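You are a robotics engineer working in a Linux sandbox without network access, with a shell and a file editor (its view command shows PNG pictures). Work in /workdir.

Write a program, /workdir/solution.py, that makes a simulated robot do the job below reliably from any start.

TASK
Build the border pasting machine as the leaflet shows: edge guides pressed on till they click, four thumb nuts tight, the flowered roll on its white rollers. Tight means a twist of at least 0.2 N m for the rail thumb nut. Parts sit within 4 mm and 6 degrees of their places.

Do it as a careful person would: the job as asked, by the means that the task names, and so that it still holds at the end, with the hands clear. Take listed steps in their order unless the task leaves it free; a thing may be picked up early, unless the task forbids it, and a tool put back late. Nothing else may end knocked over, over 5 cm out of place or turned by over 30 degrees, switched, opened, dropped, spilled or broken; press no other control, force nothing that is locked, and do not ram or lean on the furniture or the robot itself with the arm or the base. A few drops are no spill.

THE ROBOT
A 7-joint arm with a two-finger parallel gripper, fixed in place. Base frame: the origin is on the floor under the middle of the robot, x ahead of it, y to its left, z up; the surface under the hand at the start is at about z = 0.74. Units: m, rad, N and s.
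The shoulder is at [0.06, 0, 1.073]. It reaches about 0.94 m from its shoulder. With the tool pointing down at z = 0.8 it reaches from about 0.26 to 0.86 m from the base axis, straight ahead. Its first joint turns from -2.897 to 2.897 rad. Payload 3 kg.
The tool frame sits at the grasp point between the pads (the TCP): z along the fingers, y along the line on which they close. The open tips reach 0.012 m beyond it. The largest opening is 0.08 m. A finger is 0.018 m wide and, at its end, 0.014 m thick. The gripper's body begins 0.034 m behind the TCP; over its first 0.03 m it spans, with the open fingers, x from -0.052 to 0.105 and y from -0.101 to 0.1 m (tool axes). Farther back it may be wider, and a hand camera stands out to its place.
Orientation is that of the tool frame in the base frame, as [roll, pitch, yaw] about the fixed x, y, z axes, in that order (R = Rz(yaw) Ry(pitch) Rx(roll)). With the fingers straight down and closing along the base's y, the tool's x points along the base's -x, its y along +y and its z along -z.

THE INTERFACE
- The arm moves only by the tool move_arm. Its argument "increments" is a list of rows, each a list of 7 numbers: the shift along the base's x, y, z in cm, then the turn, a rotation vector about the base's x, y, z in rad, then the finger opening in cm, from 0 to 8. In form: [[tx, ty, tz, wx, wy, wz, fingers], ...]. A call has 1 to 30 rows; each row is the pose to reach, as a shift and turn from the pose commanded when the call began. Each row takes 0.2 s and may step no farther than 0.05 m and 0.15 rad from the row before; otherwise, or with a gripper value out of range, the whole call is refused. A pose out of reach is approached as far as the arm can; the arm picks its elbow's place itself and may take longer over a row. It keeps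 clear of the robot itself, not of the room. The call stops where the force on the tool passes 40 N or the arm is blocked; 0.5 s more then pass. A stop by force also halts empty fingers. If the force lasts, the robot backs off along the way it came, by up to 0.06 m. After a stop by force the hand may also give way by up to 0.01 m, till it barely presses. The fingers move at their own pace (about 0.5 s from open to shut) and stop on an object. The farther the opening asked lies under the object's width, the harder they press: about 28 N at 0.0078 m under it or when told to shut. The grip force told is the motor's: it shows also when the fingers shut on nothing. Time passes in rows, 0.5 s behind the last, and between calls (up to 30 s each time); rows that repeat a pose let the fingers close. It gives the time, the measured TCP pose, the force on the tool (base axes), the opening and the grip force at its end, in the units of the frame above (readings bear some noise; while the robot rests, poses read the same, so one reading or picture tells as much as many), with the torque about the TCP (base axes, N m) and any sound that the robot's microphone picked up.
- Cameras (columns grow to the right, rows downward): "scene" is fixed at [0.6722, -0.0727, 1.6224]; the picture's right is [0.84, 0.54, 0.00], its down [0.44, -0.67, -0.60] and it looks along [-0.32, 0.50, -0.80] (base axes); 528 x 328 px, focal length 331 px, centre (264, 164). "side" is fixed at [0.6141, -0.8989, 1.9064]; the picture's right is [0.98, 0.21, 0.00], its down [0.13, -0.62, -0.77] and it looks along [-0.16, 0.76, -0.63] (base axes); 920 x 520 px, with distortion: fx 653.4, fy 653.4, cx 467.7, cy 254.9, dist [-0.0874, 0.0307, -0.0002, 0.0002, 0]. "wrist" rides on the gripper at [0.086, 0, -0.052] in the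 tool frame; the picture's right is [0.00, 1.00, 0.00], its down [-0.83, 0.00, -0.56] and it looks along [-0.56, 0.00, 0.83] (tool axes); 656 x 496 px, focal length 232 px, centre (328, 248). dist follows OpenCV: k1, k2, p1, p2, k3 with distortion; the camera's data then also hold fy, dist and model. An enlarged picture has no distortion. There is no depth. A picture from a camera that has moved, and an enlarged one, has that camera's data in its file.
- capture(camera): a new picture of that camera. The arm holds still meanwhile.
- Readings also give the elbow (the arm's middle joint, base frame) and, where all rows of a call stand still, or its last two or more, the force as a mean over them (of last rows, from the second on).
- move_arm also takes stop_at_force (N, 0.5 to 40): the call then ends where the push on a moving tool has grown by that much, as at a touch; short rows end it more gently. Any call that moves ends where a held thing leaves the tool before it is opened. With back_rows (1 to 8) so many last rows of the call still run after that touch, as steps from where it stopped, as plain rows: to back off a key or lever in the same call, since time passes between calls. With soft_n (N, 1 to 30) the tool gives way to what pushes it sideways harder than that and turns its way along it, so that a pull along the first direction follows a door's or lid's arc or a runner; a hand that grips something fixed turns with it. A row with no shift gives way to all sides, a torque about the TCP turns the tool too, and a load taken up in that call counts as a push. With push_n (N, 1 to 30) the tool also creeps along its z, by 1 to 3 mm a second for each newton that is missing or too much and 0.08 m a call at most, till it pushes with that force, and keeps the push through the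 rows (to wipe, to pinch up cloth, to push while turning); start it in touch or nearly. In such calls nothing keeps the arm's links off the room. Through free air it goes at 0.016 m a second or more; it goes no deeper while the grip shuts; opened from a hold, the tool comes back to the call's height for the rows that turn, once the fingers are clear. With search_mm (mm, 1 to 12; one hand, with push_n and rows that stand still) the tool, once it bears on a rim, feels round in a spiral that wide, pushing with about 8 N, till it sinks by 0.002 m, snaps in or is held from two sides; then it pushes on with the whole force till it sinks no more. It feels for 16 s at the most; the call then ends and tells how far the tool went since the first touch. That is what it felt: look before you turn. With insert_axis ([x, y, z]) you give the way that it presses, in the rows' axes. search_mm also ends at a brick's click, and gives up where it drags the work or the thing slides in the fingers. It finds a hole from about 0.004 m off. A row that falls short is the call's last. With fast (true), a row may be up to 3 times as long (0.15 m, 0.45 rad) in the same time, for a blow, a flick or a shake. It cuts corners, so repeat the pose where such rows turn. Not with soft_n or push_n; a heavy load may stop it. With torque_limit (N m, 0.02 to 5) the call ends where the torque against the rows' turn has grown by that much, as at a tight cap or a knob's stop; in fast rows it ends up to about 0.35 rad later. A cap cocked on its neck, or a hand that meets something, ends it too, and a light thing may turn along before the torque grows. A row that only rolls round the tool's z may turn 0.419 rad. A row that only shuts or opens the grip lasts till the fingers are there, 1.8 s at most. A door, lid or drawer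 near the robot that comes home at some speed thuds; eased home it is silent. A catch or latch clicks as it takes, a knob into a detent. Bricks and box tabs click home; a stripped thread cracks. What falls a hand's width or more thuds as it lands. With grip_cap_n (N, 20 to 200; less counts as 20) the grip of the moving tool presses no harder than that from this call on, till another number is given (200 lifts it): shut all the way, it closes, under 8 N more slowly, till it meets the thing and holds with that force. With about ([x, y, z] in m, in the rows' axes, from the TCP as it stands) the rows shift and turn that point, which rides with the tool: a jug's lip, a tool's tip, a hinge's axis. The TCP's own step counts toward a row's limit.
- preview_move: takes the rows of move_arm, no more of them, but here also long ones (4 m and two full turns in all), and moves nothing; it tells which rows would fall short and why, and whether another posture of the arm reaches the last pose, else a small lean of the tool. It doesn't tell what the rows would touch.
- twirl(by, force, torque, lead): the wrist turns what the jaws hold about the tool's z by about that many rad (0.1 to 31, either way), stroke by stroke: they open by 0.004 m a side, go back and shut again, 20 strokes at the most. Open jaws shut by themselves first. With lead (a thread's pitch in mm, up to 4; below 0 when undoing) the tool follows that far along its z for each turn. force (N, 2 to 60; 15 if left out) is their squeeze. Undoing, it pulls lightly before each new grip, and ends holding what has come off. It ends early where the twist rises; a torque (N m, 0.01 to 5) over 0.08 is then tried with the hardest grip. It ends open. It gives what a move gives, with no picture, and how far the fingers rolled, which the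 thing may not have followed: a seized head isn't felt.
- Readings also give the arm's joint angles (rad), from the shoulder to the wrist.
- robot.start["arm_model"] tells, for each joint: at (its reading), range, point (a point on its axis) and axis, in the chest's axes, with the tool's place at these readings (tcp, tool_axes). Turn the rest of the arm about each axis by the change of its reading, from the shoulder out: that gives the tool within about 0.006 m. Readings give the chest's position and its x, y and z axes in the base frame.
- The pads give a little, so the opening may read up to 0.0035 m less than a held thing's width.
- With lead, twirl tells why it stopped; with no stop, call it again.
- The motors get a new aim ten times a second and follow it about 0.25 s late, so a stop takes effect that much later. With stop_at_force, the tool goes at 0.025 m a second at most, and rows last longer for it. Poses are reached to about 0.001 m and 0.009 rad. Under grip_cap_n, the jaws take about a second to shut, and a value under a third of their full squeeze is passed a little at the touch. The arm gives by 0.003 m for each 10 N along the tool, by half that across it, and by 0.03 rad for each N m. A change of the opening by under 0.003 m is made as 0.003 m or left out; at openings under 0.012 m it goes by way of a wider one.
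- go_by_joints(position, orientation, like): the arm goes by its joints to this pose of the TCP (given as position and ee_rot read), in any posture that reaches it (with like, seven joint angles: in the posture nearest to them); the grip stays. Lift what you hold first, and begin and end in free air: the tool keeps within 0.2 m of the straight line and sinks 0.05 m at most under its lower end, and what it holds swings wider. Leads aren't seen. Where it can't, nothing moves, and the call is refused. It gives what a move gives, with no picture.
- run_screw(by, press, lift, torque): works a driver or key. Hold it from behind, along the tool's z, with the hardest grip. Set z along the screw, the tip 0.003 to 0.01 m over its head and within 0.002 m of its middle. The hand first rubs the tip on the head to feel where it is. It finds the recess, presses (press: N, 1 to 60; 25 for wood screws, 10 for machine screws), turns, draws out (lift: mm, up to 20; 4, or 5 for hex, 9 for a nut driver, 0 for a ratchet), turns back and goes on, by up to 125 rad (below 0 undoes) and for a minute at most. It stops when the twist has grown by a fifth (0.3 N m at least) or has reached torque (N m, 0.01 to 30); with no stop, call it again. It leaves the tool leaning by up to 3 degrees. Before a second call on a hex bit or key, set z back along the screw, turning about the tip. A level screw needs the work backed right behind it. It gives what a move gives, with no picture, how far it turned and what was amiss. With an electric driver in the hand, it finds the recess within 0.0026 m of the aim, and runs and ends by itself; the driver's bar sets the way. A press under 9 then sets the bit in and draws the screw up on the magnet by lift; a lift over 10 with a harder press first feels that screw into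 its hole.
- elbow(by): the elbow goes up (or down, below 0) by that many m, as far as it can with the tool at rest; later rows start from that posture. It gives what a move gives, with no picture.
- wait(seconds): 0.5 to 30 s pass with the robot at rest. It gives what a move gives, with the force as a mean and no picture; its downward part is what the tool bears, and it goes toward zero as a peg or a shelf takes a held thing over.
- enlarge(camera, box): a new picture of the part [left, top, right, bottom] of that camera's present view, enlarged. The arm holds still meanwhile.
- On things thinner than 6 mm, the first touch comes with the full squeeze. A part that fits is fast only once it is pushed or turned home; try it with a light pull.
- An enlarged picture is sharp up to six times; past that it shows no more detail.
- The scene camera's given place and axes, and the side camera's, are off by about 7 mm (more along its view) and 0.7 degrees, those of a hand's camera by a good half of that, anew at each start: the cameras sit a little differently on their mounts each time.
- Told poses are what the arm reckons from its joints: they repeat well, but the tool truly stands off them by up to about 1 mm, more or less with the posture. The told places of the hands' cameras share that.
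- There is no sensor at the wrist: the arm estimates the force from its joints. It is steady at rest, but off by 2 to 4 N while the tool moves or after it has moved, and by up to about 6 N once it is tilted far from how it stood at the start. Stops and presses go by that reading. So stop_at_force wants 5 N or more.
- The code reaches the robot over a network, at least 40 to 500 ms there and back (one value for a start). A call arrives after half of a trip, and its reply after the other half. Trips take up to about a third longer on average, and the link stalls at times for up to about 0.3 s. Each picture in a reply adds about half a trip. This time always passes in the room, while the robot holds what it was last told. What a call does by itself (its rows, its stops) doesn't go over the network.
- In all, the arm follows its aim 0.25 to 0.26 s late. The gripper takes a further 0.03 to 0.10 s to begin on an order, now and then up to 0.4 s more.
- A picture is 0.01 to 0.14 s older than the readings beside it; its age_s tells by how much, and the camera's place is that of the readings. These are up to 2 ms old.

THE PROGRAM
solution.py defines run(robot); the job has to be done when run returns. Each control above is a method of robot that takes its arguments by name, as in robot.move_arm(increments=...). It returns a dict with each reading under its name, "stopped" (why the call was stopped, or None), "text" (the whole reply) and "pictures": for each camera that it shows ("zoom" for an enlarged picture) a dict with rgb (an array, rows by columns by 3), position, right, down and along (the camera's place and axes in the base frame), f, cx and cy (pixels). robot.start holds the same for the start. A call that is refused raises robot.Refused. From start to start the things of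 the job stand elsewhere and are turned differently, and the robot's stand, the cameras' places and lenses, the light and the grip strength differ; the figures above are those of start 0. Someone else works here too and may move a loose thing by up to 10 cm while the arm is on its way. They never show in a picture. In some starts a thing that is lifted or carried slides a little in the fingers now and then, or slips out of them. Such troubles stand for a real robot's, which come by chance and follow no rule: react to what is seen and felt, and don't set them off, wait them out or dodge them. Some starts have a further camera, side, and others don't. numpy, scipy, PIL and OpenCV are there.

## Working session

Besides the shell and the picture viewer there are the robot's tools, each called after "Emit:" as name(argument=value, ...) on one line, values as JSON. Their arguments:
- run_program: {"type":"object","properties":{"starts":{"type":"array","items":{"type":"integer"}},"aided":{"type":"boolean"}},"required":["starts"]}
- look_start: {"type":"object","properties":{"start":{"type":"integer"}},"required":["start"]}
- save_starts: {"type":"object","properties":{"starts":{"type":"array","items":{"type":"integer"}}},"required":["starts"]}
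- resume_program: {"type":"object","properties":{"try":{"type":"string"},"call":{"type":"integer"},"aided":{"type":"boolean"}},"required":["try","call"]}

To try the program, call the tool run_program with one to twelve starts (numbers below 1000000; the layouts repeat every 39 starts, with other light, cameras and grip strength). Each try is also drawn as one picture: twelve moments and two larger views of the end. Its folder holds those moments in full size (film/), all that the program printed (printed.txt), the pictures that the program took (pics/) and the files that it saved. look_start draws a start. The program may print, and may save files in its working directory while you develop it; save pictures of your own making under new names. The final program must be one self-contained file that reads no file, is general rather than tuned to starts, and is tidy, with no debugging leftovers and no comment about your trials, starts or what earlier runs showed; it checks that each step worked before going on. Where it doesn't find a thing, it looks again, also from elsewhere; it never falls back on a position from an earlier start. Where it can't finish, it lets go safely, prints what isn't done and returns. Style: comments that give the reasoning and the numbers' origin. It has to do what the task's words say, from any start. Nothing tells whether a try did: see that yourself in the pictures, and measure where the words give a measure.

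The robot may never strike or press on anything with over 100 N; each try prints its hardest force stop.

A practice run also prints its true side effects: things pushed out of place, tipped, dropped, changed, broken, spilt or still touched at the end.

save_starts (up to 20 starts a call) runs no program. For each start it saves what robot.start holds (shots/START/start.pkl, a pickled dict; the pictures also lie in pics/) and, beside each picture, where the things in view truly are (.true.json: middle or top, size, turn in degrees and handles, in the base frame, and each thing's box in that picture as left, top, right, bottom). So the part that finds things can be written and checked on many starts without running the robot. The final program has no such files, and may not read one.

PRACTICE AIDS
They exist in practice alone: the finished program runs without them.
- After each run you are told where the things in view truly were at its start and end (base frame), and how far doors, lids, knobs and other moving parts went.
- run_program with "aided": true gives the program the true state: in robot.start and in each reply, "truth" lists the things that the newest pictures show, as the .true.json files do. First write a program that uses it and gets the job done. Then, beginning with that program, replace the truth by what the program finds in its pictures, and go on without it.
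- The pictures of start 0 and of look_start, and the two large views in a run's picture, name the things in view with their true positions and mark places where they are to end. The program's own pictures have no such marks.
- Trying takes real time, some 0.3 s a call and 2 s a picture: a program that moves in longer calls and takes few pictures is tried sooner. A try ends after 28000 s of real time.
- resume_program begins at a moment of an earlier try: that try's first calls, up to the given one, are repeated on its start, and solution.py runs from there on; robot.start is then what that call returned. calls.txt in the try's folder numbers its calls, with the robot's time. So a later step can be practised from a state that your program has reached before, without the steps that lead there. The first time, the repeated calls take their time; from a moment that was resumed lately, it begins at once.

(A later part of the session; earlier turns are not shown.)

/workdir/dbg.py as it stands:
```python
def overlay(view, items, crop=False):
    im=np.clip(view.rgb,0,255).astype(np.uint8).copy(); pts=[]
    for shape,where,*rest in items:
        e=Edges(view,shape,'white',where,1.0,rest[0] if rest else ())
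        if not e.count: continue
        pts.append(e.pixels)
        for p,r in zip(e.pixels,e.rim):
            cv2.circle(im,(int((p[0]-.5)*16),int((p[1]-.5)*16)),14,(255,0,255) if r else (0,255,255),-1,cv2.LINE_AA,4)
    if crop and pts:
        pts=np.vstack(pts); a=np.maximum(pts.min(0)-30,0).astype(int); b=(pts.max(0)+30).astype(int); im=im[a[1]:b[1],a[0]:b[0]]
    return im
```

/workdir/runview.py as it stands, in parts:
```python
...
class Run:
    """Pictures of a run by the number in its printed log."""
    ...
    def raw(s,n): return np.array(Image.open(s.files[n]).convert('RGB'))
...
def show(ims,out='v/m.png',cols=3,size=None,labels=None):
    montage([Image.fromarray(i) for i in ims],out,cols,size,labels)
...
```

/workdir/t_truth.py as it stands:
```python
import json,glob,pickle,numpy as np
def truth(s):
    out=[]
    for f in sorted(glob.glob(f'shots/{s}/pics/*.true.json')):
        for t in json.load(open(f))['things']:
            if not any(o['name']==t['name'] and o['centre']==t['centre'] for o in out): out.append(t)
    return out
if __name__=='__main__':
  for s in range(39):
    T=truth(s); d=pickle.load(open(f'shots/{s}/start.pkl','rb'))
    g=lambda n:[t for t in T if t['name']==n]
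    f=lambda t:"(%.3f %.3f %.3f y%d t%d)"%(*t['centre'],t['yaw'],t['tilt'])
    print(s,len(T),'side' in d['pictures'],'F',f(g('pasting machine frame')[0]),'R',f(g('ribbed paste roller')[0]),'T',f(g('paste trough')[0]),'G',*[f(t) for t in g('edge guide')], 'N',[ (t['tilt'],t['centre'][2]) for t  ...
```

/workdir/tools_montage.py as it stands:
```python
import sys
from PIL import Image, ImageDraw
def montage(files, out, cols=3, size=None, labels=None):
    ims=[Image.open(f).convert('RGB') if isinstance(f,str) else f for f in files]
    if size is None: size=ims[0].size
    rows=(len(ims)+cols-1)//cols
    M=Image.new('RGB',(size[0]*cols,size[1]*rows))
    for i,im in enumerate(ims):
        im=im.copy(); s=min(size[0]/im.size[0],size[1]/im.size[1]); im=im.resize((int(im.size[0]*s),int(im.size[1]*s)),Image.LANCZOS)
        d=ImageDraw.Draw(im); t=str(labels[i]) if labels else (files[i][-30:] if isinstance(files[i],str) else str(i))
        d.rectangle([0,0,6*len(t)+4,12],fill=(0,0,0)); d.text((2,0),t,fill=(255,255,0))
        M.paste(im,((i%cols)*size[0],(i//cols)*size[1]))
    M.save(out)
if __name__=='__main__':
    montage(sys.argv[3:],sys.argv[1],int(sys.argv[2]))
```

Emit:
resume_program(try="016_start0", call=382)

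```text
start 0: the program crashed; ended at 760 s after 26 calls; force stops 0; side effects: none; picture: runs/017_start0/film.png
truly, at the start (base frame, m): pasting machine frame middle [0.293, 0.471, 0.789], turned -155.0 degrees; ribbed paste roller middle [0.001, 0.736, 0.776], turned -48.0 degrees; press roller middle [0.039, 0.692, 0.764], turned -48.0 degrees; idler roller middle [0.071, 0.657, 0.762], turned -48.0 degrees; idler roller middle [0.102, 0.622, 0.762], turned -48.0 degrees; wiper bar middle [0.134, 0.586, 0.764], turned -48.0 degrees; flowered border roll middle [0.134, 0.804, 0.773], turned -48.0 degrees; paste trough middle [0.628, 0.282, 0.76], turned 103.0 degrees; keeper rail middle [0.462, 0.23, 0.76], turned -42.0 degrees; keeper rail middle [0.491, 0.262, 0.76], turned -42.0 degrees; edge guide middle [0.25, 0.658, 0.755], turned 175.0 degrees; edge guide middle [0.143, 0.546, 0.751], turned 0.0 degrees; rail thumb nut middle [0.551, 0.42, 0.755], turned 40.0 degrees; rail thumb nut middle [0.407, 0.213, 0.755], turned -42.0 degrees; rail thumb nut middle [0.449, 0.156, 0.755], turned 101.0 degrees; rail thumb nut middle [0.509, 0.107, 0.755], turned 117.0 degrees
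truly, at the end (base frame, m): pasting machine frame middle [0.293, 0.471, 0.789], turned -155.0 degrees; ribbed paste roller middle [0.247, 0.451, 0.783], turned -155.0 degrees; press roller middle [0.272, 0.461, 0.803], turned -155.0 degrees; idler roller middle [0.334, 0.491, 0.79], turned -155.0 degrees; idler roller middle [0.372, 0.508, 0.79], turned 25.0 degrees; wiper bar middle [0.224, 0.439, 0.798], turned 25.0 degrees; flowered border roll middle [0.135, 0.803, 0.773], turned -48.0 degrees; paste trough middle [0.245, 0.45, 0.763], turned -155.0 degrees; keeper rail middle [0.462, 0.23, 0.76], turned -42.0 degrees; keeper rail middle [0.491, 0.262, 0.76], turned -42.0 degrees; edge guide middle [0.285, 0.526, 0.802], turned 128.0 degrees; edge guide middle [0.075, 0.618, 0.756], turned -31.0 degrees; rail thumb nut middle [0.551, 0.42, 0.755], turned 40.0 degrees; rail thumb nut middle [0.407, 0.213, 0.755], turned -42.0 degrees; rail thumb nut middle [0.449, 0.156, 0.755], turned 101.0 degrees; rail thumb nut middle [0.509, 0.107, 0.755], turned 117.0 degrees
edge guide g3.0 [4.2 x-19 y10 o33] [0.0 x0 y0 o36] halt call 1
   fit check_part blue pic4 n=1 q=0.93 d=[0.0, -0.5, 0.5] r=[0.4, 1.6, 1.8]
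   fit check_part blue pic7 n=2 q=0.92 d=[0.2, -0.4, 0.5] r=[0.6, 0.9, 1.9]
   grip pic13 q=0.89 d=[-0.1, -0.2, 0.3] r=[-1.0, 0.0, -1.5] w=27.4
   grip pic16 q=0.91 d=[-0.0, 0.0, -0.0] r=[-0.1, 0.0, -0.1] w=27.4
   short 0.25350460474203373
   fit recognise blue pic26 n=2 q=0.17 d=[-0.0, 0.2, -0.3] r=[-0.2, 2.1, -3.9]
Traceback (most recent call last):
  File "solution.py", line 1819, in run
    if not step(b, kind, seat, i): break
           ~~~~^^^^^^^^^^^^^^^^^^
  File "solution.py", line 1794, in step
    part = [p for p in b.parts if p.kind is kind and p.seat is None][0]
           ~~~~~~~~~~~~~~~~~~~~~~~~~~~~~~~~~~~~~~~~~~~~~~~~~~~~~~~~~^^^
IndexError: list index out of range
```

```bash
cd /workdir && tail -12 runs/017_start0/calls.txt | tr '\n' ';'; cp runs/016_start0/w_6.pkl runs/017_start0/w_stock.pkl; python -c "
from runview import *
R=Run('017_start0'); print(list(R.files)); ns=list(R.files)[-3:]; show([R.raw(n) for n in ns],size=(492,372),labels=ns)"
```

```text
397 744.4 s wait;398 744.5 s enlarge;399 745.8 s move_arm;400 747.8 s move_arm;401 749.2 s move_arm;402 750.7 s move_arm;403 752.9 s move_arm;404 754.0 s wait;405 754.1 s enlarge;406 758.8 s move_arm;407 759.9 s wait;408 760.0 s enlarge;[4, 7, 13, 16, 23, 26]
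```

View /workdir/v/m.png

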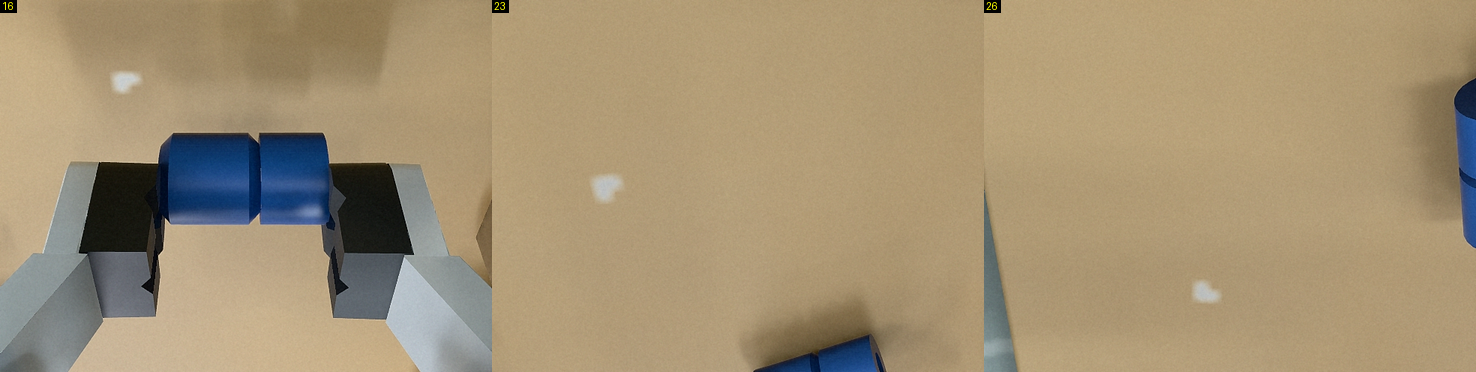

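```bash
cd /workdir && ls && wc -l src/*.py
```

```text
base.py
boards0.npy
body.py
build.py
core.py
dbg.py
dev.py
devplan.py
devrun.py
he0.npy
offline.py
pics
runs
runview.py
shots
solution.py
src
start0
sub.py
t_a.py
t_ba.py
t_bench.py
t_board.py
t_board2.py
t_cal.py
t_cloth.py
t_col.py
t_det.py
t_fit.py
t_geom.py
t_mk.py
t_pad.py
t_plan.py
t_roll.py
t_scene.py
t_small.py
t_stats.py
t_top.py
t_truth.py
tools_montage.py
v
x_log.py
x_survey.py
x_try.py
   99 src/00_head.py
  145 src/10_shapes.py
  133 src/15_kit.py
   37 src/18_colour.py
  170 src/20_vision.py
   74 src/25_search.py
  192 src/28_kinds.py
  153 src/30_arm.py
   87 src/35_camera.py
  130 src/40_bench.py
  210 src/45_stock.py
  148 src/50_plan.py
  144 src/60_handle.py
 1722 total
```

```bash
cd /workdir && cat src/00* src/10* src/15*
```

```text
"""Builds the border pasting machine in the order of its leaflet.

Lengths are in mm and angles in rad; they are converted where the robot is called.
A pose is a 4 x 4 matrix from a thing's own axes to the base frame.
"""
import functools
import itertools

import cv2
import numpy as np
from scipy import ndimage
from scipy.optimize import least_squares
from scipy.spatial import ConvexHull
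from scipy.spatial.transform import Rotation

X, Y, Z = np.eye(3)
DEG = np.pi / 180
BENCH = 740.0  # the bench's height, as given


class Trouble(Exception):
    """A step didn't work out."""


class Mislaid(Trouble):
    """A part isn't where it was thought to be."""

    def __init__(self, part, what):
        super().__init__(f'the {part.kind.name} {what}')
        self.part = part


# ---------------------------------------------------------------- poses

def unit(v):
    v = np.asarray(v, float)
    return v / np.maximum(np.linalg.norm(v, axis=-1, keepdims=True), 1e-12)


def spin(rotvec):
    return Rotation.from_rotvec(np.asarray(rotvec, float)).as_matrix()


def pose(rot=None, at=(0, 0, 0)):
    out = np.eye(4)
    out[:3, 3] = at
    if rot is not None:
        out[:3, :3] = rot
    return out


def flat(x, y, z, yaw):
    return pose(spin(Z * yaw), (x, y, z))


def inv(t):
    return pose(t[:3, :3].T, -t[:3, :3].T @ t[:3, 3])


def apply(t, points):
    return np.asarray(points, float) @ t[:3, :3].T + t[:3, 3]


def shifted(t, by):
    return pose(t[:3, :3], t[:3, 3] + by)


def nudged(t, step):
    """The pose after a shift step[:3] and a turn step[3:] about its own origin, in base axes."""
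    return pose(spin(step[3:]) @ t[:3, :3], t[:3, 3] + step[:3])


def difference(a, b):
    """The step that takes pose b to pose a."""
    return np.r_[a[:3, 3] - b[:3, 3], Rotation.from_matrix(a[:3, :3] @ b[:3, :3].T).as_rotvec()]


def heading(v):
    return np.arctan2(v[1], v[0])


def toward(yaw):
    return np.array([np.cos(yaw), np.sin(yaw), 0.0])


def wrap(angle):
    return (angle + np.pi) % (2 * np.pi) - np.pi


def angle_between(a, b):
    return np.arccos(np.clip(unit(a) @ unit(b), -1, 1))


def swing(a, b):
    """The shortest turn that takes direction a to direction b."""
    axis = np.cross(a, b)
    if np.linalg.norm(axis) < 1e-9:
        axis = np.cross(a, X if abs(a[0]) < 0.9 else Y)
    return spin(unit(axis) * angle_between(a, b))


# ---------------------------------------------------------------- shapes

class Shape:
    """A rigid thing: the edges that pictures show of it, and convex solids that hide and block."""

    def __init__(self, spacing=2.0, keen=True):
        self.spacing = spacing
        self.keen = keen                  # blunt edges show only as a part of the outline
        self.edges = np.zeros((0, 4, 3))  # point, tangent and the normals of the two faces
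        self.rods = []                    # cylinders, whose outline depends on the eye's place
        self.solids = []                  # corners and face planes
        self.bounds = np.zeros((0, 2, 3))  # the box round each solid

    def solid(self, corners):
        corners = np.asarray(corners, float)
        planes = ConvexHull(corners).equations
        _, first = np.unique(planes.round(3) + 0.0, axis=0, return_index=True)
        self.solids.append((corners, planes[first]))
        self.bounds = np.concatenate([self.bounds, [[corners.min(0), corners.max(0)]]])
        return self

    def block(self, xs, ys, zs):
        return self.solid(list(itertools.product(xs, ys, zs)))

    def stations(self, a, b):
        count = max(1, round(np.linalg.norm(b - a) / self.spacing))
        return a + np.outer((np.arange(count) + 0.5) / count, b - a)

    def add_edges(self, points, tangent, face_a, face_b):
        rows = np.stack(np.broadcast_arrays(points, tangent, face_a, face_b), axis=1)
        self.edges = np.concatenate([self.edges, rows])

    def line(self, a, b, face_a, face_b):
        a, b = np.asarray(a, float), np.asarray(b, float)
        self.add_edges(self.stations(a, b), unit(b - a), face_a, face_b)

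    def prism(self, outline, ends, axes=(X, Y, Z), closed=True):
        """Edges of an anticlockwise outline in the first two axes, drawn out along the third."""
        u, v, w = axes
        ring = np.array([p * u + q * v for p, q in outline])
        count = len(ring)
        steps = np.roll(ring, -1, axis=0) - ring
        normals = unit(np.cross(steps, np.cross(u, v)))
        for i in range(count if closed else count - 1):
            for end, side in zip(ends, (-w, w)):
                self.line(ring[i] + end * w, ring[i] + steps[i] + end * w, normals[i], side)
            if (closed or i) and normals[i] @ normals[i - 1] < 0.8:  # gentler bends show no edge
                self.line(ring[i] + ends[0] * w, ring[i] + ends[1] * w, normals[i - 1], normals[i])
        return self

    def box(self, xs, ys, zs):
        self.prism([(xs[0], ys[0]), (xs[1], ys[0]), (xs[1], ys[1]), (xs[0], ys[1])], zs)
        return self.block(xs, ys, zs)

    @staticmethod
    def spokes(axis, count):
        turns = np.arange(count) * 2 * np.pi / count
        first = np.cross(axis, Y)
        return np.outer(np.cos(turns), first) + np.outer(np.sin(turns), np.cross(axis, first))

    def circle(self, centre, axis, radius, face_a, face_b):
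        """A round edge; its faces' normals are given as (outward, along the axis)."""
        out = self.spokes(axis, max(16, round(2 * np.pi * radius / self.spacing)))
        self.add_edges(centre + radius * out, np.cross(axis, out),
                       face_a[0] * out + face_a[1] * axis, face_b[0] * out + face_b[1] * axis)
        return self

    def mouth(self, centre, facing, radius):
        return self.circle(np.asarray(centre, float), facing, radius, (0, 1), (0, 1))

    def turned(self, profile, axis=Z, at=(0, 0, 0)):
        """A convex body of revolution from its (radius, station) profile."""
        profile, at = np.asarray(profile, float), np.asarray(at, float)
        steps = np.diff(profile, axis=0)
        faces = [(0, -1), *unit(np.c_[steps[:, 1], -steps[:, 0]]), (0, 1)]
        for i, (radius, station) in enumerate(profile):
            self.circle(at + station * axis, axis, radius, faces[i], faces[i + 1])
            if i and radius == profile[i - 1, 0]:
                middles = self.stations(at + profile[i - 1, 1] * axis, at + station * axis)
                self.rods.append((middles, axis, radius))
        widest = profile[profile[:, 0] == profile[:, 0].max()]
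        ends = [(widest[0, 0], (widest[0, 1] + profile[0, 1]) / 2),
                (widest[0, 0], (widest[-1, 1] + profile[-1, 1]) / 2)]
        return self.solid(np.vstack([at + s * axis + r * self.spokes(axis, 16) for r, s in ends]))

    def outline(self, eye):
        """Points, tangents and outward directions (zero within the outline) of the edges that
        face an eye, all in the shape's own axes."""
        points, tangents, face_a, face_b = self.edges.transpose(1, 0, 2)
        front_a = ((eye - points) * face_a).sum(1) > 0
        front_b = ((eye - points) * face_b).sum(1) > 0
        outward = (face_a + face_b) * (front_a != front_b)[:, None]
        found = [np.stack([points, tangents, outward], axis=1)[(front_a != front_b) | (front_a & self.keen)]]
        for middles, axis, radius in self.rods:
            across = eye - middles[0]
            across = across - axis * (across @ axis)
            if np.linalg.norm(across) > 1.2 * radius:
                for sign in (-1, 1):
                    out = spin(sign * axis * np.arccos(radius / np.linalg.norm(across))) @ unit(across)
                    found.append(np.stack(np.broadcast_arrays(middles + radius * out, axis, out), 1))
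        return np.concatenate(found).transpose(1, 0, 2)

    def hides(self, eye, points, grow):
        """Which points lie behind the solids, grown by so much, as seen from the eye."""
        hidden = np.zeros(len(points), bool)
        rays = points - eye
        for _, planes in self.solids:
            room = grow - planes[:, :3] @ eye - planes[:, 3]
            rate = rays @ planes[:, :3].T
            cut = room / np.where(np.abs(rate) < 1e-9, 1e-9, rate)
            enter = np.where(rate < 0, cut, 0).max(1)
            hidden |= enter < np.where(rate < 0, 1, cut).min(1).clip(max=1)
        return hidden

    def distance(self, points, most):
        """How far points lie outside the solids (too little near corners), up to `most`."""
        found, points = np.full(len(points), float(most)), np.ascontiguousarray(points.T)
        low, high = self.bounds[:, 0] - most, self.bounds[:, 1] + most
        near = np.flatnonzero(np.all((points > low.min(0)[:, None]) & (points < high.max(0)[:, None]), axis=0))
        if len(near):
            points = points[:, near]
            for i in np.flatnonzero(np.all((low < points.max(1)) & (high > points.min(1)), axis=1)):
                planes = self.solids[i][1]
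                found[near] = np.minimum(found[near], (planes[:, :3] @ points + planes[:, 3:]).max(0))
        return found

    def skin(self, spacing):
        """Points on the solids' faces, about so far apart, and their corners."""
        points = []
        for corners, _ in self.solids:
            for a, b, c in corners[ConvexHull(corners).simplices]:
                count = int(2 * max(np.linalg.norm([b - a, c - a, c - b], axis=1)) / spacing) + 2
                u, v = np.array(np.triu_indices(count)) / (count - 1)
                points.append(a + np.outer(v - u, b - a) + np.outer(u, c - a))
        points = np.vstack([corners for corners, _ in self.solids] + points)
        return points[np.unique((points / spacing).round(), axis=0, return_index=True)[1]]


def rounded(half_x, half_y, radius):
    """Anticlockwise outline of a rectangle with round corners."""
    return [((half_x - radius) * sx + radius * np.cos(a), (half_y - radius) * sy + radius * np.sin(a))
            for k, (sx, sy) in enumerate([(1, 1), (-1, 1), (-1, -1), (1, -1)])
            for a in (k + np.linspace(0, 1, 5)) * np.pi / 2]


# ---------------------------------------------------------------- the kit
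# All sizes were measured on the parts, in close pictures from several sides.

WALL_IN, WALL_OUT, WALL_TOP, HALF_LENGTH, FLOOR = 65.0, 75.0, 75.0, 128.0, 10.0
SLOTS = [(-88.0, 9.0, 46.0), (-46.0, 9.0, 46.0), (23.5, 9.0, 59.0),  # middle, width, bottom
         (50.0, 9.0, 39.0), (76.0, 5.0, 45.0)]
BAR_X, BAR_TOP, PEG_Y, PEG_TOP = -16.0, 48.0, 53.0, 58.0
STUD_X, STUD_Y, STUD_TOP = 116.0, 70.0, 99.0
RIBS, RIB_TOP, CHAMFER = [(-5.0, -1.0), (105.0, 110.0)], 18.0, 2.0
BOARD_TOP = 8.0


def frame_shape():
    """Origin on the bench under its middle, x toward the trough's end."""
    shape = Shape(3.0)
    comb = [(HALF_LENGTH, FLOOR), (HALF_LENGTH, WALL_TOP)]
    for x, width, bottom in reversed(SLOTS):
        near, far = x + width / 2, x - width / 2
        comb += [(near + CHAMFER, WALL_TOP), (near, WALL_TOP - CHAMFER), (near, bottom),
                 (far, bottom), (far, WALL_TOP - CHAMFER), (far - CHAMFER, WALL_TOP)]
    comb += [(-HALF_LENGTH, WALL_TOP), (-HALF_LENGTH, FLOOR)]
    teeth = [-HALF_LENGTH, *[x + s * w / 2 for x, w, _ in SLOTS for s in (-1, 1)], HALF_LENGTH]
    for side in (-1, 1):
        ys = sorted([side * WALL_IN, side * WALL_OUT])
        shape.prism(comb, ys, (X, Z, Y), closed=False)
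        for a, b in zip(teeth[::2], teeth[1::2]):
            shape.solid([(x, y, z) for y in ys for x, z in [
                (a, FLOOR), (b, FLOOR), (a, WALL_TOP - CHAMFER), (b, WALL_TOP - CHAMFER),
                (a + CHAMFER, WALL_TOP), (b - CHAMFER, WALL_TOP)]])
        for x, width, bottom in SLOTS:
            shape.block((x - width / 2 - 1, x + width / 2 + 1), ys, (FLOOR, bottom))
        shape.turned([(3, BAR_TOP), (3, PEG_TOP - 0.7), (2.3, PEG_TOP)], Z, (BAR_X, side * PEG_Y, 0))
        for end in (-1, 1):
            shape.turned([(3, WALL_TOP), (3, STUD_TOP - 1.2), (2, STUD_TOP)], Z,
                         (end * STUD_X, side * STUD_Y, 0))
    inside = (-WALL_IN, WALL_IN)
    shape.block((-HALF_LENGTH, HALF_LENGTH), (-80, 80), (0, FLOOR))
    shape.block((BAR_X - 10, BAR_X + 10), inside, (BAR_TOP - 8, BAR_TOP))
    for side in (-1, 1):
        for x, z in ((BAR_X + 10 * side, BAR_TOP), (HALF_LENGTH * side, FLOOR)):
            shape.line((x, -WALL_IN, z), (x, WALL_IN, z), Z, X * side)
    for xs in RIBS:
        shape.block(xs, inside, (FLOOR, RIB_TOP))
    return shape


def barrel(radius, half, chamfer=1.0):
    return [(radius - chamfer, -half), (radius, chamfer - half),
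            (radius, half - chamfer), (radius - chamfer, half)]


def roller_shape(radius, half, collar=None):
    shape = Shape(1.5).turned(barrel(radius, half), X).turned(barrel(4, 76, 0.7), X)
    return shape.turned(barrel(6, collar), X) if collar else shape


def roll_shape():
    shape = Shape().turned([(25, -45), (25, 45)], X)
    for x in (-42.3, -35.8, 35.8, 42.3):  # the edges of its dark bands
        shape.circle(x * X, X, 25, (1, 0), (1, 0))
    return shape.mouth(45 * X, X, 8.9).mouth(-45 * X, -X, 8.9)


def wiper_shape():
    shape = Shape(1.5).box((-76.3, 76.3), (-1.9, 1.9), (-13, 13))
    return shape.box((76.3, 79.3), (-5, 5), (-13, 13)).box((-79.3, -76.3), (-5, 5), (-13, 13))


def rail_shape():
    shape = Shape(1.0).box((-HALF_LENGTH, HALF_LENGTH), (-8, 8), (-4, 4))
    for x, up in itertools.product((-STUD_X, STUD_X), (-1, 1)):
        shape.mouth((x, 0, 4 * up), Z * up, 4.0)
    return shape


def trough_shape():
    """x along its long side, z toward its open top. Only its rim shows well, and that, being
    bevelled, a little small."""
    shape = Shape(keen=False)
    for ring, side in [(rounded(62.6, 50.6, 7.4), -1), (rounded(59.95, 47.95, 4.75), 1)]:
        ring = np.c_[ring, np.full(len(ring), 12.3)]
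        for a, b in zip(ring, np.roll(ring, -1, axis=0)):
            shape.line(a, b, Z, side * unit(np.cross(Z, b - a)))
    shape.block((-60, 60), (-48, 48), (-12.5, -9.5))
    for side in (-1, 1):
        shape.block((-57, 57), (48 * side, 51 * side), (-12.5, 12.5))
        shape.block((60 * side, 63 * side), (-45, 45), (-12.5, 12.5))
    return shape


def guide_shape():
    """z from the end with the hole to the shut, chamfered end; a groove runs round it."""
    shape = Shape(0.6).turned([(7.5, -14), (7.5, -3)])
    return shape.turned([(5.5, -3), (7.5, -1), (7.5, 12), (5.5, 14)]).mouth(-14 * Z, -Z, 3.4)


def nut_shape():
    """z from the hub, which goes down, to the top of the fluted head."""
    shape = Shape(0.6).turned([(7.7, -7), (7.7, -3)]).turned([(12.75, -3), (12.75, 7)])
    return shape.mouth(7 * Z, Z, 3.3).mouth(-7 * Z, -Z, 3.3)


def sheet(corners):
    """A flat thing of which pictures show the outline only; corners anticlockwise from its face."""
    shape, corners = Shape(4.0), np.array(corners, float)
    face = unit(np.cross(corners[1] - corners[0], corners[2] - corners[1]))
    for a, b in zip(corners, np.roll(corners, -1, axis=0)):
        shape.line(a, b, face, 0.01 * unit(np.cross(b - a, face)) - face)
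    return shape


def board_shape(rests):
    """A parts board with its rests: (x, y, half width, half length, top)."""
    shape = sheet([(130 * x, 140 * y, BOARD_TOP) for x, y in [(1, 1), (-1, 1), (-1, -1), (1, -1)]])
    for x, y, half_x, half_y, top in [(0, 0, 130, 140, BOARD_TOP), *rests]:
        shape.block((x - half_x, x + half_x), (y - half_y, y + half_y), (0, top))
    return shape


def leaflet_shape():
    """It leans back along y, on a prop."""
    face = [(-210, -96.5, 0), (210, -96.5, 0), (210, 96.5, 265), (-210, 96.5, 265)]
    return sheet(face).solid([*face, (-210, 96.5, 0), (210, 96.5, 0)])


FRAME, LEAFLET = frame_shape(), leaflet_shape()
CRADLES = [(-99, 40), (-40.5, 28), (7, 26), (53.5, 26), (101.5, 22)]  # x and top; y is -56 +- 70
ROLLER_BOARD = board_shape([(x, y, 11.5, 5.5, top) for x, top in CRADLES for y in (-126, 14)]
                           + [(-60, 89, 22, 40, 16), (31, 65, 3, 3, 18), (89, 65, 3, 3, 18)])
RAIL_BOARD = board_shape([(x, -45, 5, 38, 16) for x in (-78, 78)])
BENCH_SLAB = Shape().block((-2000, 2000), (-2000, 2000), (0, BENCH))
```

```bash
cd /workdir && cat src/18* src/20* src/25*
```

```text
# ---------------------------------------------------------------- colours

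BENCH_RGB = np.array([112.0, 128.0, 122.0])  # the bench's paint; pictures are balanced to it


def ramp(value, none, full):
    return np.clip((value - none) / (full - none), 0, 1)


def colour_likeness(rgb, colour):
    """How much each pixel looks like a colour (0..1). Ratios to green don't depend on the light;
    each ramp runs from a value of the surroundings to one of the thing itself."""
    r, g, b = (rgb[..., i] + 4 for i in range(3))  # the 4 keeps dark grain out of the ratios
    red, blue = r / g, b / g
    warm = ramp(red, 1.0, 1.08) * ramp(red, 1.75, 1.5)
    if colour == 'green':
        return ramp(red, 0.8, 0.68) * ramp(blue, 0.97, 0.9)
    if colour == 'red':
        return ramp(red, 1.7, 2.2) * ramp(blue, 1.2, 1.0)
    if colour == 'blue':
        return ramp(blue, 1.15, 1.4) * ramp(red, 0.95, 0.78)
    if colour == 'yellow':
        return warm * ramp(blue, 0.56, 0.4)
    if colour == 'brass':
        return warm * ramp(blue, 0.62, 0.45)
    if colour == 'tan':
        return warm * ramp(blue, 0.85, 0.78)
    if colour == 'black':
        return ramp(g, 85, 60) * ramp(blue, 0.75, 0.9) * ramp(red, 0.65, 0.8) * ramp(red, 1.2, 1.05)
    if colour == 'bench':
        off = np.abs(np.array([red, blue]).T - BENCH_RGB[::2] / BENCH_RGB[1]).T
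        return np.float32(ramp(off.max(0), 0.065, 0.04) * ramp(g, 60, 80))
    if colour == 'cloth':
        return ramp(g, 135, 155) * ramp(red, 0.92, 0.96) * ramp(blue, 0.8, 0.88)
    return ramp(g, 90, 130) * ramp(red, 0.89, 0.95) * ramp(red, 1.15, 1.08) * ramp(blue, 0.74, 0.82)


# ---------------------------------------------------------------- pictures

class View:
    """A picture with its camera's pose (x right, y down, z along the view)."""

    def __init__(self, picture, balance=(1, 1, 1)):
        axes = np.column_stack([picture['right'], picture['down'], picture['along']])
        self.told = pose(Rotation.from_matrix(axes).as_matrix(), np.asarray(picture['position']) * 1000)
        self.camera = self.told
        self.f, self.centre = picture['f'], np.array([picture['cx'], picture['cy']])
        self.rgb = cv2.GaussianBlur(picture['rgb'].astype(np.float32), (0, 0), 0.8)
        self.size = np.array(self.rgb.shape[1::-1])
        self.screens = []  # (shape, pose) of the hand, which hides what lies behind it
        self.tint(balance)

    def tint(self, gain):
        """Balance the colours, and undo the camera's own exposure where it shows enough bench."""
        self.rgb *= np.float32(gain)
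        rgb = self.rgb[::4, ::4] + 1
        bench = np.all(np.abs(rgb / rgb[..., 1:2] - BENCH_RGB / BENCH_RGB[1]) < 0.05, axis=2)
        if bench.mean() > 0.1:
            self.rgb *= np.float32(np.clip(BENCH_RGB[1] / np.median(rgb[bench][:, 1]), 0.75, 1.4))
        self.maps = {}

    @property
    def eye(self):
        return self.camera[:3, 3]

    def depth(self, points):
        return (points - self.eye) @ self.camera[:3, 2]

    def project(self, points):
        local = apply(inv(self.camera), points)
        return self.centre + self.f * local[..., :2] / np.maximum(local[..., 2:], 1.0)

    def shows(self, points, border=0):
        pixels = self.project(points)
        return np.all((pixels > border) & (pixels < self.size - border), axis=-1)

    def ray(self, pixels):
        pixels = (np.asarray(pixels, float) - self.centre) / self.f
        return unit(np.concatenate([pixels, np.ones_like(pixels[..., :1])], -1) @ self.camera[:3, :3].T)

    def at_height(self, pixels, z):
        rays = self.ray(pixels)
        return self.eye + rays * (z - self.eye[2]) / np.minimum(rays[..., 2:], -1e-3)

    @staticmethod
    def sample(image, pixels, outside=0):
        grid = (pixels - 0.5).astype(np.float32)  # a pixel's middle lies at its index plus a half
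        return cv2.remap(image, grid[..., 0], grid[..., 1], cv2.INTER_LINEAR,
                         borderValue=(outside,) * 3)

    def likeness(self, colour):
        if colour not in self.maps:
            self.maps[colour] = colour_likeness(self.rgb, colour)
        return self.maps[colour]

    def uncovered(self, others=()):
        """For each pixel, whether it shows the bench's level past the hand and these things."""
        if others or 'uncovered' not in self.maps:
            pixels = np.dstack(np.meshgrid(*(np.arange(2, side, 4) for side in self.size)))
            points = self.at_height(pixels, BENCH + 14).reshape(-1, 3)
            hidden = self.ray(pixels)[..., 2].ravel() > -0.3  # too shallow to tell a place
            for shape, where in [*self.screens, *others]:
                hidden |= shape.hides(apply(inv(where), self.eye), apply(inv(where), points),
                                      9.0 if shape is LEAFLET else 1.5)  # its place is known least well
            self.maps['uncovered'] = cv2.resize(np.float32(~hidden).reshape(pixels.shape[:2]), tuple(self.size))
        return self.maps['uncovered']


class Edges:
    """The edges of a posed shape in one view, with the picture's contrast across each of them."""

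    STEPS = np.arange(-14, 15)

    def __init__(self, view, shape, colour, where, reach, others):
        eye = apply(inv(where), view.eye)
        points, tangents, outward = shape.outline(eye)
        world = apply(where, points)
        tangents, outward = tangents @ where[:3, :3].T, outward @ where[:3, :3].T
        pixels = view.project(world)
        along = (view.project(world + 0.1 * tangents) - pixels) * 10
        # One sample in every five pixels: closer ones tell nothing new.
        walked = np.cumsum(np.minimum(np.linalg.norm(along, axis=1) * shape.spacing / 5, 1))
        keep = np.flatnonzero((np.diff(walked // 1, prepend=-1) > 0) & view.shows(world, 4))
        keep = keep[~shape.hides(eye, points[keep], -0.2)]
        for other, its_pose in [*view.screens, *others]:
            back = inv(its_pose)
            keep = keep[~other.hides(apply(back, view.eye), apply(back, world[keep]), 0.3)]
        self.count = len(keep)
        if not self.count:
            return
        self.world, pixels, along = world[keep], pixels[keep], unit(along[keep])
        across = along[:, ::-1] * (1, -1)
        # Pixels moved across the edge for each mm that the point moves along the base axes.
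        pull = np.stack([((view.project(self.world + 0.1 * axis) - pixels) * across).sum(1) * 10
                         for axis in (X, Y, Z)], axis=1)
        side = (pull * outward[keep]).sum(1)
        flip = np.where(side < 0, -1, 1)[:, None]
        across, self.pull = across * flip, pull * flip
        self.rim = np.abs(side) > 1e-6
        self.scale = np.linalg.norm(self.pull, axis=1)
        self.pixels, self.across = pixels, across
        self.stride = np.maximum(self.scale * reach / 12, 0.5)
        offsets = self.stride[:, None] * self.STEPS
        track = pixels[:, None] + offsets[..., None] * across[:, None]
        track = np.clip(track, 2.5, view.size - 2.5)
        profile = sum(view.sample(view.rgb, track + k * along[:, None]) for k in (-1.5, 0, 1.5)) / 3
        self.contrast = np.linalg.norm(np.gradient(profile, axis=1), axis=2)
        self.contrast /= np.minimum(self.stride, 1.5)[:, None]
        self.strength = self.contrast ** 2 / (1 + self.contrast / 12)  # keen edges mustn't outshout
        # An outline has the thing's colour on its inner side, and seldom on its outer side.
        gap = (np.maximum(self.stride, 3)[:, None] * across)[:, None]
        self.inner, outer = (view.sample(view.likeness(colour), track + k * gap) for k in (-1, 1))
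        self.strength *= np.where(self.rim[:, None], (0.1 + self.inner) * (1.3 - outer), 0.6)

    def match(self, moved, spread):
        """Offsets (px) and weights of the edges near where the samples now lie."""
        offsets = self.stride[:, None] * self.STEPS
        width = np.maximum(spread * self.scale, 1.2)
        near = np.exp(-0.5 * ((offsets - moved[:, None]) / width[:, None]) ** 2)
        peak = self.strength >= ndimage.maximum_filter1d(self.strength, 3, axis=1)
        best = np.clip((self.strength * peak * near).argmax(1), 1, len(self.STEPS) - 2)
        rows = np.arange(self.count)
        left, top, right = (self.contrast[rows, best + k] for k in (-1, 0, 1))
        vertex = np.clip(0.5 * (right - left) / np.maximum(2 * top - left - right, 1e-3), -1, 1)
        found = (self.strength * peak * near)[rows, best]
        return offsets[rows, best] + vertex * self.stride, found / (found + 4), width


def fit(shape, colour, where, views, reach=4.0, shift=30.0, turn=1.0, others=(), prior=None,
        axes=np.eye(3), slack=0.7):
    """The pose at which the shape's edges lie on the pictures' edges, and how well they do (0..1).

    The search narrows from `reach` mm. `shift` and `turn` tell how far, along and about the
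    `axes`, the pose is believed to lie from `prior` (from `where` if there is none). Each view
    may be off by `slack` on its own, as the arm truly stands off its told poses."""
    prior = where if prior is None else prior
    both = np.kron(np.eye(2), axes)
    belief = np.eye(6 + 3 * len(views)) / slack ** 2
    belief[:6, :6] = both / np.r_[np.ones(3) * shift, np.ones(3) * turn] ** 2 @ both.T
    offs = np.zeros((len(views), 3))
    for span in [reach * k for k in (1, 0.7, 0.45, 0.25) if reach * k > 1] + [1.0, 0.6]:
        seen = []
        for view, off, own in zip(views, offs, np.eye(len(views))):
            edges = Edges(view, shape, colour, shifted(where, off), span, others)
            if edges.count:
                seen.append((edges, np.c_[edges.pull, np.cross(edges.world - where[:3, 3], edges.pull),
                                          np.kron(own, edges.pull)]))
        if not seen:
            return where, 0.0
        step, stray = np.zeros(len(belief)), np.r_[difference(where, prior), offs.ravel()]
        for spread in span * np.array([0.7, 0.5, 0.35, 0.25]):
            normal, push = belief.copy(), -belief @ stray
            for edges, slope in seen:
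                offset, weight, width = edges.match(slope @ step, spread)
                weight = weight / (width ** 2 + (offset - slope @ step) ** 2)
                normal += slope.T @ (slope * weight[:, None])
                push += slope.T @ (offset * weight)
            step = np.linalg.solve(normal, push)
        where, offs = nudged(where, step[:6]), offs + step[6:].reshape(-1, 3)
    hits = []
    for edges, slope in seen:
        offset, weight, width = edges.match(slope @ step, 0.35)
        hits.append(weight * (np.abs(offset - slope @ step) < width))
    hits = np.concatenate(hits)
    return where, float(hits.sum() / (len(hits) + 10))  # a few samples alone prove little


# ---------------------------------------------------------------- searching by colour

def patch(xs, ys, z, spacing=4.0):
    """Points that fill a level rectangle."""
    axes = [np.linspace(a, b, int((b - a) / spacing) + 1) for a, b in (xs, ys)]
    return np.array([(x, y, z) for x, y in itertools.product(*axes)])


def border(half_x, half_y, z):
    return np.vstack([patch((-half_x, half_x), (y, y), z) for y in (-half_y, half_y)]
                     + [patch((x, x), (-half_y, half_y), z) for x in (-half_x, half_x)])


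class Pattern:
    """Points (x, y, height over the bench) at which a thing shows its colour, and points round it
    at which it doesn't. It looks the same again after a turn by `period`."""

    def __init__(self, colour, inside, outside, period=np.pi, cell=2.0):
        self.colour, self.period, self.cell = colour, period, cell
        self.points = np.vstack([inside, outside])
        self.weights = np.r_[np.full(len(inside), 1 / len(inside)), np.full(len(outside), -1 / len(outside))]

    def search(self, views, area, half, least):
        """(score, pose on the bench) of the places that match, the best first. The area is a
        rectangle with these half sides round a pose."""
        reach = np.linalg.norm(self.points[:, :2], axis=1).max()
        rim = int(reach / self.cell) + 2
        grid = level_grid(area, np.array(half) + rim * self.cell, self.cell)
        layers = {z: mosaic(views, self.colour, grid, BENCH + z) for z in np.unique(self.points[:, 2])}
        best, best_yaw = np.full(grid.shape[:2], -1.0), np.zeros(grid.shape[:2])
        turns = int(self.period / min(0.4, 2.5 * self.cell / reach)) + 1
        for yaw in np.arange(turns) * self.period / turns:
            cells = (self.points @ spin(Z * yaw).T / self.cell).round().astype(int) + rim
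            score = 0
            for z, layer in layers.items():
                kernel, level = np.zeros((2 * rim + 1,) * 2, np.float32), self.points[:, 2] == z
                np.add.at(kernel, (cells[level, 1], cells[level, 0]), self.weights[level])
                score = score + cv2.filter2D(layer, -1, kernel)
            best_yaw[score > best] = yaw + heading(area[:3, 0])
            best = np.maximum(best, score)
        inner = np.s_[rim:-rim, rim:-rim]
        best, best_yaw, grid = best[inner], best_yaw[inner], grid[inner]
        peaks = np.argwhere((best > least) & (best == ndimage.maximum_filter(best, 9)))
        found = [(best[i, j], flat(*grid[i, j], BENCH, best_yaw[i, j])) for i, j in peaks]
        return sorted(found, key=lambda sighting: -sighting[0])


def level_grid(area, half, cell):
    steps = np.dstack(np.meshgrid(*(np.arange(-side, side + cell, cell) for side in half)))
    return area[:2, 3] + steps @ spin(Z * heading(area[:3, 0]))[:2, :2].T


def mosaic(views, colour, grid, z):
    """A colour's likeness on a level grid: the mean of the views that show each point, in which
    near and steep ones count most."""
    points = np.dstack([grid, np.full(grid.shape[:2], z)])
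    total, weights = 0, 1e-4
    for view in views:
        pixels = view.project(points)
        weight = view.sample(view.uncovered(), pixels) * (400 / np.linalg.norm(points - view.eye, axis=2)) ** 3
        total, weights = total + weight * view.sample(view.likeness(colour), pixels), weights + weight
    return (total / weights).astype(np.float32)


FRAME_PATTERN = Pattern(
    'green', np.vstack([patch((-120, 120), (-70, 70), 10, 20), *(patch((-122, 122), (y, y), 68) for y in (-70, 70))]),
    np.vstack([border(145, 97, 0), border(145, 97, 68)]), cell=5.0)
LEAFLET_PATTERN = Pattern(
    'white', np.vstack([patch((-200, 200), (y, y), z) for y, z in [(-88, 12), (-38, 80), (13, 150)]]),
    np.vstack([patch((-200, 200), (-112, -112), 0),
               *([(x, y, z)] * 15 for x in (-225, 225) for y, z in [(-88, 12), (-38, 80), (13, 150)])]),
    period=2 * np.pi, cell=6.0)
```

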